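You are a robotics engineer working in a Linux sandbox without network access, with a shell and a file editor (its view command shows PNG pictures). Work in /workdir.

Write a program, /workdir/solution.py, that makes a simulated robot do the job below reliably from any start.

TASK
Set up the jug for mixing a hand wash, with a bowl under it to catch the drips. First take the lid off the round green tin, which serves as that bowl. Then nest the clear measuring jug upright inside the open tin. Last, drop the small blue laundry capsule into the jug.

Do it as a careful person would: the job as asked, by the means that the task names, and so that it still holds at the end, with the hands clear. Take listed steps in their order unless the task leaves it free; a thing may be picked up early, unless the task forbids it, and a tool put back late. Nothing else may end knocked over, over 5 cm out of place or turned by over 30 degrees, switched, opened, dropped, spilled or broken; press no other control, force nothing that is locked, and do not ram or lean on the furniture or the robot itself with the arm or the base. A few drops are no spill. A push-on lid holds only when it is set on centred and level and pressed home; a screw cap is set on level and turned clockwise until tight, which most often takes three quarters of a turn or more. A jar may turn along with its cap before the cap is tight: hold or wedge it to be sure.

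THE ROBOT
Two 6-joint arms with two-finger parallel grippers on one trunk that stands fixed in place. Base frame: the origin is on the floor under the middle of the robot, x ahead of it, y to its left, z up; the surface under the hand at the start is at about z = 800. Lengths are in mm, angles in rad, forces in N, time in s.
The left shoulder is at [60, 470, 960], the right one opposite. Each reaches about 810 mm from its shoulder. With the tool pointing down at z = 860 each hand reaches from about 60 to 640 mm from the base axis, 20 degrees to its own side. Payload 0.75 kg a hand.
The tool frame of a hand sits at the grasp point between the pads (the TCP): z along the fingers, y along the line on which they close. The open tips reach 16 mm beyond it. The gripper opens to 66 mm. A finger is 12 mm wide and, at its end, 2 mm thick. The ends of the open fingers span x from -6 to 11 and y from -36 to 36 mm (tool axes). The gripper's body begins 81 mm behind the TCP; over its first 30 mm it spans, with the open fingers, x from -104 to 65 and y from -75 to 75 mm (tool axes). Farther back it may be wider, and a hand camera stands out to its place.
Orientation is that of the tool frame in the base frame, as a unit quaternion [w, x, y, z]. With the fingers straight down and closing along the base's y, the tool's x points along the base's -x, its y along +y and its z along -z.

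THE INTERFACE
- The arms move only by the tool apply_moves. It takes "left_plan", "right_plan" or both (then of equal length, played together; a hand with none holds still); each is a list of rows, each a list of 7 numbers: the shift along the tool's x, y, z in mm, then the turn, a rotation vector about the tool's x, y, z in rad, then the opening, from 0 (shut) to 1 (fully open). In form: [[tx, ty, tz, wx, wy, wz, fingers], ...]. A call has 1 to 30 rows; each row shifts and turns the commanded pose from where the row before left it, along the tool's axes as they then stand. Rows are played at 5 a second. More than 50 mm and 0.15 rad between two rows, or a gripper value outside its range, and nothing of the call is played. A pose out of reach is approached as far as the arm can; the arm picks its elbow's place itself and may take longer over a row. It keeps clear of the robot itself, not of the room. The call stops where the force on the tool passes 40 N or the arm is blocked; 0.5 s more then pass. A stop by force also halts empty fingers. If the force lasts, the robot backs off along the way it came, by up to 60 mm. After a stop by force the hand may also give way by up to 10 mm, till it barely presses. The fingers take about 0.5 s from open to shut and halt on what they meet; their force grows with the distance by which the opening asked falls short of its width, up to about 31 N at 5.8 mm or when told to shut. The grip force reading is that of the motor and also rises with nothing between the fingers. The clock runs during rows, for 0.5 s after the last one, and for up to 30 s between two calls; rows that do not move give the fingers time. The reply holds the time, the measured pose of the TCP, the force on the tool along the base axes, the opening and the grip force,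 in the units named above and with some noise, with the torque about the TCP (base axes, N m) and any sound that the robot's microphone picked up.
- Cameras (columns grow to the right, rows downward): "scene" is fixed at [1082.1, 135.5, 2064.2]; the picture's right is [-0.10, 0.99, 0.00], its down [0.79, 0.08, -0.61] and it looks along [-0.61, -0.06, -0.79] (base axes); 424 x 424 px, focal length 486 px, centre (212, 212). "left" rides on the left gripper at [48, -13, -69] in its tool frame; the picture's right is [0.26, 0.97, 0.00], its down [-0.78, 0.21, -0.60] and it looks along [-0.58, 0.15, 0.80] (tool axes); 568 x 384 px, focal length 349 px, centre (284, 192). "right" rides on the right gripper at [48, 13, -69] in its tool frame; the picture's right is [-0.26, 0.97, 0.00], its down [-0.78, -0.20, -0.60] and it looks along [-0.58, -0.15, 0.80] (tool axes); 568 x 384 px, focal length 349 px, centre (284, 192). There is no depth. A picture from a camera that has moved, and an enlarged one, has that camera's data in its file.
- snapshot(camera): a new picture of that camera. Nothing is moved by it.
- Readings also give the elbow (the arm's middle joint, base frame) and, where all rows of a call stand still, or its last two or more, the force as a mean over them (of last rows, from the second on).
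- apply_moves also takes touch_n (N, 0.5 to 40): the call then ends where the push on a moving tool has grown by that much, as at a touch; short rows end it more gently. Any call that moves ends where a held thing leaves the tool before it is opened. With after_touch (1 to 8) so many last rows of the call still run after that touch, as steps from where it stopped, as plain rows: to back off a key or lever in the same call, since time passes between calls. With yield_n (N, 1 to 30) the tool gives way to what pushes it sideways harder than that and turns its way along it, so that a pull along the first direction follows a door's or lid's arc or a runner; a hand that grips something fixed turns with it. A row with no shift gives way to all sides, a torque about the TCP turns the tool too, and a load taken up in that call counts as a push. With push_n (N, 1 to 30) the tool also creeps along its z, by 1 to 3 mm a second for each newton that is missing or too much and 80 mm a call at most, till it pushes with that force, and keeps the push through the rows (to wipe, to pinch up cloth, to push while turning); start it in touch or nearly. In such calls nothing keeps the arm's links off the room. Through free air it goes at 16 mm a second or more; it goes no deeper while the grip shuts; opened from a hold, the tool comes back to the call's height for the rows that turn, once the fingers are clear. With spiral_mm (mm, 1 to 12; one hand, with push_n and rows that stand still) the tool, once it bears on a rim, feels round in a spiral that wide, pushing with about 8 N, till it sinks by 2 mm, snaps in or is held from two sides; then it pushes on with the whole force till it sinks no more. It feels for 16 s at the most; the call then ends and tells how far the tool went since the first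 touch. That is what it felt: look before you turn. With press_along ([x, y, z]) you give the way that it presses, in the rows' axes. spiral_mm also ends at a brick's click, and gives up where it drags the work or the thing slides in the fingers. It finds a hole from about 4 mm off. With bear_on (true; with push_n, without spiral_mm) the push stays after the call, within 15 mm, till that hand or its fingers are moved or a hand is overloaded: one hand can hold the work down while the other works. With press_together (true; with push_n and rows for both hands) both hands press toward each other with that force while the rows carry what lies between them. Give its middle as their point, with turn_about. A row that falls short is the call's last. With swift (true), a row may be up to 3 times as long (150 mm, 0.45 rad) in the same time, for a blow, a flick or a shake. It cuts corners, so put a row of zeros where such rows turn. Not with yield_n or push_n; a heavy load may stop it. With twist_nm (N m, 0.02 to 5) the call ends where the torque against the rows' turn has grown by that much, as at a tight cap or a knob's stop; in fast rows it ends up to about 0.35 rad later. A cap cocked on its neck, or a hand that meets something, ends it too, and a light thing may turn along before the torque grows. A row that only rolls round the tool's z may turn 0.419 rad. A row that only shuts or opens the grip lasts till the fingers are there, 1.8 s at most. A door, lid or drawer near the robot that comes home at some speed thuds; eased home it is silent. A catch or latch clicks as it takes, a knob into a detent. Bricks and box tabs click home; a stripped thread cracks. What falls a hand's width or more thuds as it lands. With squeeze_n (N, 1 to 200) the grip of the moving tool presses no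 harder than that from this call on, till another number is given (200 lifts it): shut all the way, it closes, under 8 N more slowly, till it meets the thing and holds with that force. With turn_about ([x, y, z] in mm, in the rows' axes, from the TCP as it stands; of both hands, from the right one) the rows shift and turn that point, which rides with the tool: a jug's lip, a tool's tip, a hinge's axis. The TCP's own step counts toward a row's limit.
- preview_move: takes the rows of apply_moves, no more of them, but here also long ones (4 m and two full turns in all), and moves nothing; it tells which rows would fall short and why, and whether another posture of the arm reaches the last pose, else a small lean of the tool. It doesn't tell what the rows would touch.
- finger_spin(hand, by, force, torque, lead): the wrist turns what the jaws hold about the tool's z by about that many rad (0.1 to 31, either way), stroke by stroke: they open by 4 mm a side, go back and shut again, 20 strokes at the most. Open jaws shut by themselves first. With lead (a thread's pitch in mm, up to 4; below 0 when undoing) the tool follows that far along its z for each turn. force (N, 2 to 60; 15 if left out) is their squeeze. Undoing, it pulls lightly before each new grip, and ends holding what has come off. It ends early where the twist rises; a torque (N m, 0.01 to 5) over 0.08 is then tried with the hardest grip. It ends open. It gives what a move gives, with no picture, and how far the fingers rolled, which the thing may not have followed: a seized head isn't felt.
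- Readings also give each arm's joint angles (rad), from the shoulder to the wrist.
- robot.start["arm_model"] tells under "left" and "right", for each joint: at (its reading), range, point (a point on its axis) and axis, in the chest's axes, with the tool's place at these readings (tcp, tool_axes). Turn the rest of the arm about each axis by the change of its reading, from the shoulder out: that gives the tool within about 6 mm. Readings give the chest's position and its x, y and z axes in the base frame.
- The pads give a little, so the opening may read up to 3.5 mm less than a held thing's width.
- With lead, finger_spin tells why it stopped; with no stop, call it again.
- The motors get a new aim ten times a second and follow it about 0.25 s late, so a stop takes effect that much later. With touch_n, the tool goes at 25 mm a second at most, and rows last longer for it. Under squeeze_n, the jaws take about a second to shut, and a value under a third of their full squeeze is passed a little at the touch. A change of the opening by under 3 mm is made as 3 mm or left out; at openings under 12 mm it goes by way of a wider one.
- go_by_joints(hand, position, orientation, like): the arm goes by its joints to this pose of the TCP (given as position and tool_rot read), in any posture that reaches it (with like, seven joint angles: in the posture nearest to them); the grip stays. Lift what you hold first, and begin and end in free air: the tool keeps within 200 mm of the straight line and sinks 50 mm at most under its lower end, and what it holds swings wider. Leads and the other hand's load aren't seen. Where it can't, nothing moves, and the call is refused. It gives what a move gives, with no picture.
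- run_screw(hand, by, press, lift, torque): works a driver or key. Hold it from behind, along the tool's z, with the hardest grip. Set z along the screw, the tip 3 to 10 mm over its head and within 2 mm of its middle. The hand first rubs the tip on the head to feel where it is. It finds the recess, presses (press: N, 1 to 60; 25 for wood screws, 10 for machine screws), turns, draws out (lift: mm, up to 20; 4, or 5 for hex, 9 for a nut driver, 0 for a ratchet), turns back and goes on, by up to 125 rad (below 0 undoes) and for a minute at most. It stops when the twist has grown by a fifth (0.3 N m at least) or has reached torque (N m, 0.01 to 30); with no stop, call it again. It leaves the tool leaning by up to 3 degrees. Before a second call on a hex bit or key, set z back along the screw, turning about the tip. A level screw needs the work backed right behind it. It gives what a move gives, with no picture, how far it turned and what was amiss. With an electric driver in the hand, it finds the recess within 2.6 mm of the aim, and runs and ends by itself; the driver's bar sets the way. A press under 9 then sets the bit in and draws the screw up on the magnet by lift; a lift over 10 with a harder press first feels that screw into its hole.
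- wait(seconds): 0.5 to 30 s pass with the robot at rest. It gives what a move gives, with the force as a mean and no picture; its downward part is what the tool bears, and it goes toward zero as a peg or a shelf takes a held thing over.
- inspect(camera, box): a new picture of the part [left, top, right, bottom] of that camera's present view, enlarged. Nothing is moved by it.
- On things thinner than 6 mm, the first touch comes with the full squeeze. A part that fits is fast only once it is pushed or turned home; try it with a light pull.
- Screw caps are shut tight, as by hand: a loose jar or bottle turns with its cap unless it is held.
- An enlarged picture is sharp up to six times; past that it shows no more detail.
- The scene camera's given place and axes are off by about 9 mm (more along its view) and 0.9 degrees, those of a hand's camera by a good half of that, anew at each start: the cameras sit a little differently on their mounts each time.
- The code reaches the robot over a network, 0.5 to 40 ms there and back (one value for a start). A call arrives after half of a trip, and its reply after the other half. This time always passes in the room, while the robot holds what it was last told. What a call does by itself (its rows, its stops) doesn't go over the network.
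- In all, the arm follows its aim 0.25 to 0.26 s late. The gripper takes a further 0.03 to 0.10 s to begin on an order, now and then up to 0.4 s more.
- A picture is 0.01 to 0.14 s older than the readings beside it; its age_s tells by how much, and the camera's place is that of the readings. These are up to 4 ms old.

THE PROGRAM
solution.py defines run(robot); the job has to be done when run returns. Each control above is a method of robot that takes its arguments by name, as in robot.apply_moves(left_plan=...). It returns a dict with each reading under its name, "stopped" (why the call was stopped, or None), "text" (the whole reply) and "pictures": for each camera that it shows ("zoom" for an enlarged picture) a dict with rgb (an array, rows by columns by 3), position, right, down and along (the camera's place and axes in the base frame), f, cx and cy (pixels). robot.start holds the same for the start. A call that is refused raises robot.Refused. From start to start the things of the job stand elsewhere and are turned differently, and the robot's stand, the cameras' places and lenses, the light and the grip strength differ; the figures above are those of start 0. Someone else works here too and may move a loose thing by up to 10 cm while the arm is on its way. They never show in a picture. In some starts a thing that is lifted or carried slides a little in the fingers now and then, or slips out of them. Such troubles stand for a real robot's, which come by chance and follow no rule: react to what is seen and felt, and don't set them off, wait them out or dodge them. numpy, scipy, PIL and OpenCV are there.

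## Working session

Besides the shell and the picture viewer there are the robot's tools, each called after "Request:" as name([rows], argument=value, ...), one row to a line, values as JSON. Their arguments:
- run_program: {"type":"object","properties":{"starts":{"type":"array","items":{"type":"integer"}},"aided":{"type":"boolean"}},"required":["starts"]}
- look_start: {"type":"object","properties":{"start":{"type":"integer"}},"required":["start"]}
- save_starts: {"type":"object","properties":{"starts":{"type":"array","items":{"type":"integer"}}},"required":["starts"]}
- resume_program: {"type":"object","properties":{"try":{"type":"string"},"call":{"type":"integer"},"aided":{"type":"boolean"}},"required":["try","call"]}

Start 0 reads:
clock: 0.0
left_position: [300.3, 469.9, 1158.2]
left_tool_rot: [-0.003, -0.001, 1.0, 0.001]
left_contact_force: [0.4, -0.7, 0.2]
left_torque: [-0.02, 0.03, 0.01]
left_finger_gap: 65.9
left_finger_force: 0.1
left_joint angles: [0.002, -0.337, 0.0, 1.585, -0.002, 1.901, 0.002]
left_elbow: [17.0, 469.9, 1263.0]
right_position: [263.4, -370.0, 1133.3]
right_tool_rot: [-0.002, -0.001, 1.0, -0.002]
right_contact_force: [1.0, 0.8, 0.4]
right_torque: [-0.04, 0.01, 0.0]
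right_finger_gap: 65.9
right_finger_force: 0.0
right_joint angles: [0.459, -0.403, 0.0, 1.726, -0.002, 1.826, 0.456]
right_elbow: [4.0, -498.0, 1258.9]
chest position: [0.1, 0.1, 959.9]
chest axes: [[1.0, 0.0, 0.0], [0.0, 1.0, 0.0], [0.0, 0.0, 1.0]]
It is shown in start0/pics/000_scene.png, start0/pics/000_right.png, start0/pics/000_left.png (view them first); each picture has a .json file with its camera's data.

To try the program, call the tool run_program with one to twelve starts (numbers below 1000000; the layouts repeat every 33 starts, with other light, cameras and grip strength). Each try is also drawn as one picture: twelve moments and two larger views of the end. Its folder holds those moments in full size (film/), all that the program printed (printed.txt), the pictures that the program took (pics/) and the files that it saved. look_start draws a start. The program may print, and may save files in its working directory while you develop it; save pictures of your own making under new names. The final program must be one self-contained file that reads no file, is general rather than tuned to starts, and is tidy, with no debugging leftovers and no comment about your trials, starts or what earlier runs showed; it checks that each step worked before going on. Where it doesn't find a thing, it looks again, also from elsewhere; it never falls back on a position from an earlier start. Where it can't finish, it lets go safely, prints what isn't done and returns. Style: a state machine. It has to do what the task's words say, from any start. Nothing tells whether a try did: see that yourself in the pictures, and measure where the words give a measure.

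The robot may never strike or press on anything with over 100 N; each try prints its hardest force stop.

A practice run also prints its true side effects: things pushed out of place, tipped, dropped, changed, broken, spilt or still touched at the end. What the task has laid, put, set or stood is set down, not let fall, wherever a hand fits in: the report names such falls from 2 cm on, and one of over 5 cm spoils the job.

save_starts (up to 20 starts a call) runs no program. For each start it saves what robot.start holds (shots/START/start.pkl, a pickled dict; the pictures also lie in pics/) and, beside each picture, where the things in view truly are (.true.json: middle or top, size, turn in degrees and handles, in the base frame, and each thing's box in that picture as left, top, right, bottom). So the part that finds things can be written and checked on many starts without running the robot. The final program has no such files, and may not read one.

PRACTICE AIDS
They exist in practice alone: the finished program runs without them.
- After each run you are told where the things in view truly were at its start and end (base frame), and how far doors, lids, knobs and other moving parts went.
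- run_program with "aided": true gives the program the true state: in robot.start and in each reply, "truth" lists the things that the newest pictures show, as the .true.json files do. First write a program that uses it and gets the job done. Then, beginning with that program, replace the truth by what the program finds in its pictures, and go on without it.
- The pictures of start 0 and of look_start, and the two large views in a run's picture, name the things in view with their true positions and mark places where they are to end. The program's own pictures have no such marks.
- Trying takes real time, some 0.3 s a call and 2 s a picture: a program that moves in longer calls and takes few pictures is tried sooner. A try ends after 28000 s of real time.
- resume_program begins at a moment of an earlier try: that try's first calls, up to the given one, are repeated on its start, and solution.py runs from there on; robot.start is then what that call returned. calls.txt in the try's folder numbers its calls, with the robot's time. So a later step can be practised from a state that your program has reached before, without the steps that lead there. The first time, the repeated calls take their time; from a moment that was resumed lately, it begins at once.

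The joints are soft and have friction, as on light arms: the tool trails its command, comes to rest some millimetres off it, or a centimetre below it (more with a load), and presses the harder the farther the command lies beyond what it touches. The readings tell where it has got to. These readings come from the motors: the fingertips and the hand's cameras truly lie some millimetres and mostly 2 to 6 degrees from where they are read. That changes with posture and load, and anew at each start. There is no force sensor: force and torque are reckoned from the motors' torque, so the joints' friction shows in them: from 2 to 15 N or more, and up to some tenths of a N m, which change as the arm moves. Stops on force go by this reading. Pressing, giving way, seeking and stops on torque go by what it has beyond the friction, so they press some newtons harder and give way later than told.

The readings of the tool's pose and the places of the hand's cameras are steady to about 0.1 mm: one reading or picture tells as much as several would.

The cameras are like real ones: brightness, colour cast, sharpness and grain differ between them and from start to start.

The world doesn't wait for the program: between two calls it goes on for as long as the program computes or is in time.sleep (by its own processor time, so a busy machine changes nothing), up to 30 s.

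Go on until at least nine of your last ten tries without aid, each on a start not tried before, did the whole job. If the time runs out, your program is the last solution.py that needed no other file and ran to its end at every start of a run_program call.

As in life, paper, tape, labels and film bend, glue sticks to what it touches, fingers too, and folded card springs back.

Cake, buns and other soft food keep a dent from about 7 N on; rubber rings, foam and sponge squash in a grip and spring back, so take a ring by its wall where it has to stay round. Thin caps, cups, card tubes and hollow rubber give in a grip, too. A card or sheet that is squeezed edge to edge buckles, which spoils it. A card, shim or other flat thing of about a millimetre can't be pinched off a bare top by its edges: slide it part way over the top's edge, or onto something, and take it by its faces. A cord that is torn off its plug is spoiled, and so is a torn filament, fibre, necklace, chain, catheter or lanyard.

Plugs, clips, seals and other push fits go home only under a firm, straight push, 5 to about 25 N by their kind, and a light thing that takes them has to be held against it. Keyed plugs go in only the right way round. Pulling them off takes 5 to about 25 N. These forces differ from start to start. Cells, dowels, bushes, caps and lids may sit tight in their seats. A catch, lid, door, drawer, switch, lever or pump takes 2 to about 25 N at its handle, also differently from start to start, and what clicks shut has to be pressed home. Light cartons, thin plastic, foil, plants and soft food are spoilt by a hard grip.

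```bash
cd /workdir && ls -laR . | head -50 && cat start0/pics/*.json && nproc && free -g && python3 -V
```

```text
.:
total 16
drwxr-xr-x  4 agent agent 4096 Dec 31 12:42 .
drwxr-xr-x 22 root  root  4096 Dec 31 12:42 ..
drwxr-xr-x  2 agent agent 4096 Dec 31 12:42 pics
drwxr-xr-x  3 agent agent 4096 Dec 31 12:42 start0

./pics:
total 8
drwxr-xr-x 2 agent agent 4096 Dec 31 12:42 .
drwxr-xr-x 4 agent agent 4096 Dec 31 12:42 ..

./start0:
total 12
drwxr-xr-x 3 agent agent 4096 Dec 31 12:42 .
drwxr-xr-x 4 agent agent 4096 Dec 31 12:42 ..
drwxr-xr-x 2 agent agent 4096 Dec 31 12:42 pics

./start0/pics:
total 780
drwxr-xr-x 2 agent agent   4096 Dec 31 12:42 .
drwxr-xr-x 3 agent agent   4096 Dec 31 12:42 ..
-rw-r--r-- 1 agent agent    196 Jan  1  1970 000_left.json
-rw-r--r-- 1 agent agent 267955 Jan  1  1970 000_left.png
-rw-r--r-- 1 agent agent    199 Jan  1  1970 000_right.json
-rw-r--r-- 1 agent agent 276228 Jan  1  1970 000_right.png
-rw-r--r-- 1 agent agent    197 Jan  1  1970 000_scene.json
-rw-r--r-- 1 agent agent 225650 Jan  1  1970 000_scene.png
{"position": [253.8, 457.7, 1227.7], "right": [-0.2556, 0.9668, 0.0023], "down": [0.7783, 0.2044, 0.5936], "along": [0.5735, 0.1535, -0.8047], "f": 348.9, "cx": 284.0, "cy": 192.0, "age_s": 0.036}{"position": [215.8, -355.3, 1202.1], "right": [0.2557, 0.9667, -0.0049], "down": [0.7773, -0.2026, 0.5955], "along": [0.5748, -0.1561, -0.8033], "f": 348.9, "cx": 284.0, "cy": 192.0, "age_s": 0.025}{"position": [1082.1, 135.5, 2064.2], "right": [-0.1015, 0.9948, 0.0], "down": [0.7892, 0.0805, -0.6089], "along": [-0.6057, -0.0618, -0.7933], "f": 486.0, "cx": 212.0, "cy": 212.0, "age_s": 0.038}2
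               total        used        free      shared  buff/cache   available
Mem:               3           0           3           0           0           3
Swap:              0           0           0
Python 3.13.15
```

View /workdir/start0/pics/000_scene.png

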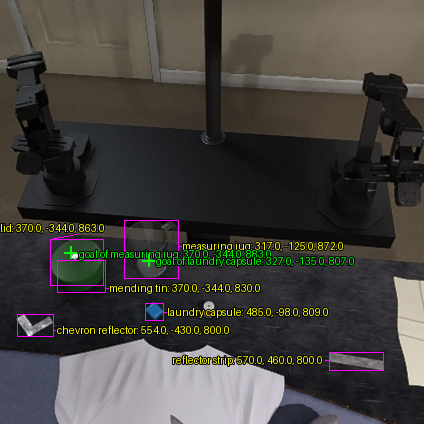

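View /workdir/start0/pics/000_right.png

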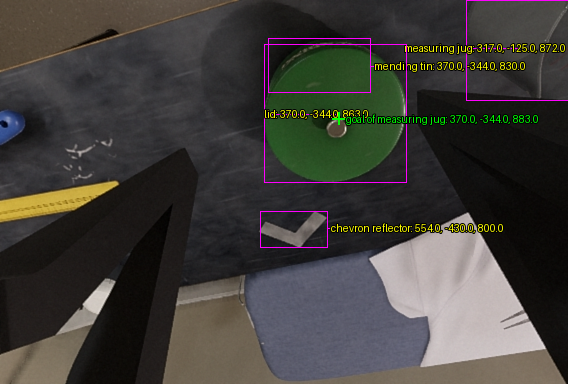

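View /workdir/start0/pics/000_left.png

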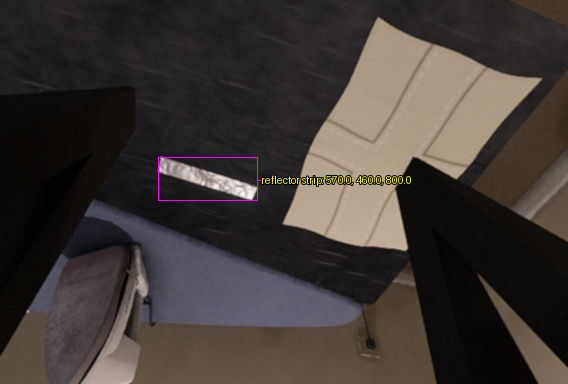

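Request:
save_starts(starts=[0,1,2,3,4,5,6,7,8,9,10,11,12,13,14,15,16,17,18,19])

```text
shots/0: start.pkl, pics/000_scene.true.json, pics/000_right.true.json, pics/000_left.true.json
shots/1: start.pkl, pics/000_scene.true.json, pics/000_right.true.json, pics/000_left.true.json
shots/2: start.pkl, pics/000_scene.true.json, pics/000_right.true.json, pics/000_left.true.json
shots/3: start.pkl, pics/000_scene.true.json, pics/000_right.true.json, pics/000_left.true.json
shots/4: start.pkl, pics/000_scene.true.json, pics/000_right.true.json, pics/000_left.true.json
shots/5: start.pkl, pics/000_scene.true.json, pics/000_right.true.json, pics/000_left.true.json
shots/6: start.pkl, pics/000_scene.true.json, pics/000_right.true.json, pics/000_left.true.json
shots/7: start.pkl, pics/000_scene.true.json, pics/000_right.true.json, pics/000_left.true.json
shots/8: start.pkl, pics/000_scene.true.json, pics/000_right.true.json, pics/000_left.true.json
shots/9: start.pkl, pics/000_scene.true.json, pics/000_right.true.json, pics/000_left.true.json
shots/10: start.pkl, pics/000_scene.true.json, pics/000_right.true.json, pics/000_left.true.json
shots/11: start.pkl, pics/000_scene.true.json, pics/000_right.true.json, pics/000_left.true.json
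shots/12: start.pkl, pics/000_scene.true.json, pics/000_right.true.json, pics/000_left.true.json
shots/13: start.pkl, pics/000_scene.true.json, pics/000_right.true.json, pics/000_left.true.json
shots/14: start.pkl, pics/000_scene.true.json, pics/000_right.true.json, pics/000_left.true.json
shots/15: start.pkl, pics/000_scene.true.json, pics/000_right.true.json, pics/000_left.true.json
shots/16: start.pkl, pics/000_scene.true.json, pics/000_right.true.json, pics/000_left.true.json
shots/17: start.pkl, pics/000_scene.true.json, pics/000_right.true.json, pics/000_left.true.json
shots/18: start.pkl, pics/000_scene.true.json, pics/000_right.true.json, pics/000_left.true.json
shots/19: start.pkl, pics/000_scene.true.json, pics/000_right.true.json, pics/000_left.true.json
```

Request:
save_starts(starts=[20,21,22,23,24,25,26,27,28,29,30,31,32,33,34,35,36,37,38,39])

```text
shots/20: start.pkl, pics/000_scene.true.json, pics/000_right.true.json, pics/000_left.true.json
shots/21: start.pkl, pics/000_scene.true.json, pics/000_right.true.json, pics/000_left.true.json
shots/22: start.pkl, pics/000_scene.true.json, pics/000_right.true.json, pics/000_left.true.json
shots/23: start.pkl, pics/000_scene.true.json, pics/000_right.true.json, pics/000_left.true.json
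shots/24: start.pkl, pics/000_scene.true.json, pics/000_right.true.json, pics/000_left.true.json
shots/25: start.pkl, pics/000_scene.true.json, pics/000_right.true.json, pics/000_left.true.json
shots/26: start.pkl, pics/000_scene.true.json, pics/000_right.true.json, pics/000_left.true.json
shots/27: start.pkl, pics/000_scene.true.json, pics/000_right.true.json, pics/000_left.true.json
shots/28: start.pkl, pics/000_scene.true.json, pics/000_right.true.json, pics/000_left.true.json
shots/29: start.pkl, pics/000_scene.true.json, pics/000_right.true.json, pics/000_left.true.json
shots/30: start.pkl, pics/000_scene.true.json, pics/000_right.true.json, pics/000_left.true.json
shots/31: start.pkl, pics/000_scene.true.json, pics/000_right.true.json, pics/000_left.true.json
shots/32: start.pkl, pics/000_scene.true.json, pics/000_right.true.json, pics/000_left.true.json
shots/33: start.pkl, pics/000_scene.true.json, pics/000_right.true.json, pics/000_left.true.json
shots/34: start.pkl, pics/000_scene.true.json, pics/000_right.true.json, pics/000_left.true.json
shots/35: start.pkl, pics/000_scene.true.json, pics/000_right.true.json, pics/000_left.true.json
shots/36: start.pkl, pics/000_scene.true.json, pics/000_right.true.json, pics/000_left.true.json
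shots/37: start.pkl, pics/000_scene.true.json, pics/000_right.true.json, pics/000_left.true.json
shots/38: start.pkl, pics/000_scene.true.json, pics/000_right.true.json, pics/000_left.true.json
shots/39: start.pkl, pics/000_scene.true.json, pics/000_right.true.json, pics/000_left.true.json
```

```bash
cd /workdir && ls -R shots/0 && for f in shots/0/pics/*.true.json; do echo $f; cat $f; echo; done; python3 -c "
import pickle
d=pickle.load(open('shots/0/start.pkl','rb'))
for k,v in d.items():
    if k=='pictures':
        for c,p in v.items():
            print(c,{a:(b if a!='rgb' else b.shape) for a,b in p.items()})
    else: print(k,':',v)
"; pip list 2>/dev/null
```

```text
shots/0:
pics
start.pkl

shots/0/pics:
000_left.json
000_left.png
000_left.true.json
000_right.json
000_right.png
000_right.true.json
000_scene.json
000_scene.png
000_scene.true.json
shots/0/pics/000_left.true.json
{"time_s": 0.0, "things": [{"name": "mending tin", "centre": [370.0, -344.0, 830.0], "size": [146.0, 146.0, 60.0], "yaw": -90.0, "tilt": 0, "foot_top_z": [800.0, 860.0]}, {"name": "measuring jug", "centre": [317.0, -125.0, 872.0], "size": [173.0, 120.0, 145.0], "yaw": 135.0, "tilt": 0, "foot_top_z": [800.0, 945.0], "handles": [[260.0, -68.0, 880.0]]}, {"name": "laundry capsule", "centre": [485.0, -98.0, 809.0], "size": [42.0, 37.0, 19.0], "yaw": 50.0, "tilt": 0, "foot_top_z": [800.0, 819.0]}, {"name": "lid", "centre": [370.0, -344.0, 863.0], "size": [152.0, 152.0, 34.0], "yaw": -90.0, "tilt": 0, "foot_top_z": [846.0, 880.0], "handles": [[370.0, -344.0, 875.0]]}, {"name": "reflector strip", "centre": [570.0, 460.0, 800.0], "corners": [[587.0, 529.0, 800.0], [563.0, 531.0, 800.0], [553.0, 391.0, 800.0], [577.0, 389.0, 800.0]], "top_z": 800.0, "own_corners": [[563.0, 531.0, 800.0], [553.0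, 391.0, 800.0], [577.0, 389.0, 800.0], [587.0, 529.0, 800.0]], "lies_open": 1.0, "box": [158, 157, 257, 200]}, {"name": "chevron reflector", "centre": [554.0, -430.0, 800.0], "corners": [[590.0, -430.0, 800.0], [543.0, -378.0, 800.0], [527.0, -392.0, 800.0], [543.0, -482.0, 800.0]], "top_z": 800.0, "own_corners": [[527.0, -392.0, 800.0], [527.0, -468.0, 800.0], [590.0, -430.0, 800.0], [590.0, -430.0, 800.0]], "lies_open": 1.0}]}
shots/0/pics/000_right.true.json
{"time_s": 0.0, "things": [{"name": "mending tin", "centre": [370.0, -344.0, 830.0], "size": [146.0, 146.0, 60.0], "yaw": -90.0, "tilt": 0, "foot_top_z": [800.0, 860.0], "box": [268, 38, 370, 92]}, {"name": "measuring jug", "centre": [317.0, -125.0, 872.0], "size": [173.0, 120.0, 145.0], "yaw": 135.0, "tilt": 0, "foot_top_z": [800.0, 945.0], "handles": [[260.0, -68.0, 880.0]], "box": [466, 0, 568, 100]}, {"name": "laundry capsule", "centre": [485.0, -98.0, 809.0], "size": [42.0, 37.0, 19.0], "yaw": 50.0, "tilt": 0, "foot_top_z": [800.0, 819.0]}, {"name": "lid", "centre": [370.0, -344.0, 863.0], "size": [152.0, 152.0, 34.0], "yaw": -90.0, "tilt": 0, "foot_top_z": [846.0, 880.0], "handles": [[370.0, -344.0, 875.0]], "box": [264, 44, 406, 182]}, {"name": "reflector strip", "centre": [570.0, 460.0, 800.0], "corners": [[587.0, 529.0, 800.0], [563.0, 531.0, 800.0], [553.0, 391.0, 800.0], [577.0, 389.0, 800.0]], "top_z": 800.0, "own_corners": [[563.0, 531.0, 800.0], [553.0, 391.0, 800.0], [577.0, 389.0, 800.0], [587.0, 529.0, 800.0]], "lies_open": 1.0}, {"name": "chevron reflector", "centre": [554.0, -430.0, 800.0], "corners": [[590.0, -430.0, 800.0], [543.0, -378.0, 800.0], [527.0, -392.0, 800.0], [543.0, -482.0, 800.0]], "top_z": 800.0, "own_corners": [[527.0, -392.0, 800.0], [527.0, -468.0, 800.0], [590.0, -430.0, 800.0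], [590.0, -430.0, 800.0]], "lies_open": 1.0, "box": [260, 211, 327, 247]}]}
shots/0/pics/000_scene.true.json
{"time_s": 0.0, "things": [{"name": "mending tin", "centre": [370.0, -344.0, 830.0], "size": [146.0, 146.0, 60.0], "yaw": -90.0, "tilt": 0, "foot_top_z": [800.0, 860.0], "box": [57, 260, 105, 292]}, {"name": "measuring jug", "centre": [317.0, -125.0, 872.0], "size": [173.0, 120.0, 145.0], "yaw": 135.0, "tilt": 0, "foot_top_z": [800.0, 945.0], "handles": [[260.0, -68.0, 880.0]], "box": [124, 220, 178, 278]}, {"name": "laundry capsule", "centre": [485.0, -98.0, 809.0], "size": [42.0, 37.0, 19.0], "yaw": 50.0, "tilt": 0, "foot_top_z": [800.0, 819.0], "box": [145, 303, 163, 320]}, {"name": "lid", "centre": [370.0, -344.0, 863.0], "size": [152.0, 152.0, 34.0], "yaw": -90.0, "tilt": 0, "foot_top_z": [846.0, 880.0], "handles": [[370.0, -344.0, 875.0]], "box": [50, 239, 103, 285]}, {"name": "reflector strip", "centre": [570.0, 460.0, 800.0], "corners": [[587.0, 529.0, 800.0], [563.0, 531.0, 800.0], [553.0, 391.0, 800.0], [577.0, 389.0, 800.0]], "top_z": 800.0, "own_corners": [[563.0, 531.0, 800.0], [553.0, 391.0, 800.0], [577.0, 389.0, 800.0], [587.0, 529.0, 800.0]], "lies_open": 1.0, "box": [329, 352, 383, 370]}, {"name": "chevron reflector", "centre": [554.0, -430.0, 800.0], "corners": [[590.0, -430.0, 800.0], [543.0, -378.0, 800.0], [527.0, -392.0, 800.0], [543.0, -482.0, 800.0]], "top_z": 800.0, "own_corners": [[527.0, -392.0, 800.0], [527.0, -468.0, 800.0], [590.0, -430.0, 800.0], [590.0, -430.0, 800.0]], "lies_open": 1.0, "box": [17, 314, 53, 336]}]}
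stopped : None
text : clock: 0.0
left_position: [300.3, 469.9, 1158.2]
left_tool_rot: [-0.003, -0.001, 1.0, 0.001]
left_contact_force: [0.4, -0.7, 0.2]
left_torque: [-0.02, 0.03, 0.01]
left_finger_gap: 65.9
left_finger_force: 0.1
left_joint angles: [0.002, -0.337, 0.0, 1.585, -0.002, 1.901, 0.002]
left_elbow: [17.0, 469.9, 1263.0]
right_position: [263.4, -370.0, 1133.3]
right_tool_rot: [-0.002, -0.001, 1.0, -0.002]
right_contact_force: [1.0, 0.8, 0.4]
right_torque: [-0.04, 0.01, 0.0]
right_finger_gap: 65.9
right_finger_force: 0.0
right_joint angles: [0.459, -0.403, 0.0, 1.726, -0.002, 1.826, 0.456]
right_elbow: [4.0, -498.0, 1258.9]
chest position: [0.1, 0.1, 959.9]
chest axes: [[1.0, 0.0, 0.0], [0.0, 1.0, 0.0], [0.0, 0.0, 1.0]]
clock : 0.0
left_position : [300.3, 469.9, 1158.2]
left_tool_rot : [-0.003, -0.001, 1.0, 0.001]
left_contact_force : [0.4, -0.7, 0.2]
left_torque : [-0.02, 0.03, 0.01]
left_finger_gap : 65.9
left_finger_force : 0.1
left_joint angles : [0.002, -0.337, 0.0, 1.585, -0.002, 1.901, 0.002]
left_elbow : [17.0, 469.9, 1263.0]
right_position : [263.4, -370.0, 1133.3]
right_tool_rot : [-0.002, -0.001, 1.0, -0.002]
right_contact_force : [1.0, 0.8, 0.4]
right_torque : [-0.04, 0.01, 0.0]
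right_finger_gap : 65.9
right_finger_force : 0.0
right_joint angles : [0.459, -0.403, 0.0, 1.726, -0.002, 1.826, 0.456]
right_elbow : [4.0, -498.0, 1258.9]
chest position : [0.1, 0.1, 959.9]
chest axes : [[1.0, 0.0, 0.0], [0.0, 1.0, 0.0], [0.0, 0.0, 1.0]]
scene {'position': array([1082.1,  135.5, 2064.2]), 'right': array([-0.1015,  0.9948,  0.    ]), 'down': array([ 0.7892,  0.0805, -0.6089]), 'along': array([-0.6057, -0.0618, -0.7933]), 'f': 486.0, 'cx': 212.0, 'cy': 212.0, 'age_s': 0.038, 'rgb': (424, 424, 3)}
right {'position': array([ 215.8, -355.3, 1202.1]), 'right': array([ 0.2557,  0.9667, -0.0049]), 'down': array([ 0.7773, -0.2026,  0.5955]), 'along': array([ 0.5748, -0.1561, -0.8033]), 'f': 348.9, 'cx': 284.0, 'cy': 192.0, 'age_s': 0.025, 'rgb': (384, 568, 3)}
left {'position': array([ 253.8,  457.7, 1227.7]), 'right': array([-0.2556,  0.9668,  0.0023]), 'down': array([0.7783, 0.2044, 0.5936]), 'along': array([ 0.5735,  0.1535, -0.8047]), 'f': 348.9, 'cx': 284.0, 'cy': 192.0, 'age_s': 0.036, 'rgb': (384, 568, 3)}
arm_model : {'left': {'at': [0.00209, -0.3365, 0.0, 1.58476, -0.00192, 1.89979, 0.00227], 'range': [[-3.05433, 3.05433], [-1.81514, 1.22173], [0.0, 0.0], [0.03491, 3.10669], [-3.05433, 3.05433], [-1.8326, 2.19911], [-3.05433, 3.05433]], 'point': [[60.0, 470.0, -48.1], [60.0, 470.0, 0.0], [60.0, 470.0, 0.0], [17.1, 470.1, 302.8], [206.8, 469.7, 366.2], [301.7, 469.5, 397.9], [301.0, 469.7, 293.2]], 'axis': [[0.0, 0.0, -1.0], [0.0021, 1.0, 0.0], [0.0, 0.0, 0.0], [0.0021, 1.0, 0.0], [-0.9484, 0.002, -0.317], [0.0015, 1.0, 0.0018], [0.0064, -0.0018, 1.0]], 'slides': [False, False, False, False, False, False, False], 'tcp': [300.5, 469.9, 198.2], 'tool_axes': [[-1.0, -0.0016, 0.0056], [-0.0016, 1.0, 0.0019], [-0.0056, 0.0019, -1.0]]}, 'right': {'at': [0.45867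, -0.40335, 0.0, 1.72596, -0.0014, 1.82509, 0.45553], 'range': [[-3.05433, 3.05433], [-1.81514, 1.22173], [0.0, 0.0], [0.03491, 3.10669], [-3.05433, 3.05433], [-1.8326, 2.19911], [-3.05433, 3.05433]], 'point': [[60.0, -470.0, -48.0], [60.0, -470.0, 0.0], [60.0, -470.0, 0.0], [3.5, -497.9, 299.3], [177.4, -412.0, 348.4], [264.3, -369.1, 373.0], [263.8, -369.5, 268.2]], 'axis': [[0.0, 0.0, 1.0], [-0.4428, 0.8966, 0.0], [0.0, 0.0, 0.0], [-0.4428, 0.8966, 0.0], [0.8692, 0.4292, 0.2456], [-0.4425, 0.8968, -0.0013], [-0.005, -0.0039, -1.0]], 'slides': [False, False, False, False, False, False, False], 'tcp': [263.4, -369.9, 173.2], 'tool_axes': [[-1.0, -0.002, 0.0042], [-0.002, 1.0, -0.0039], [-0.0042, -0.0039, -1.0]]}}
```

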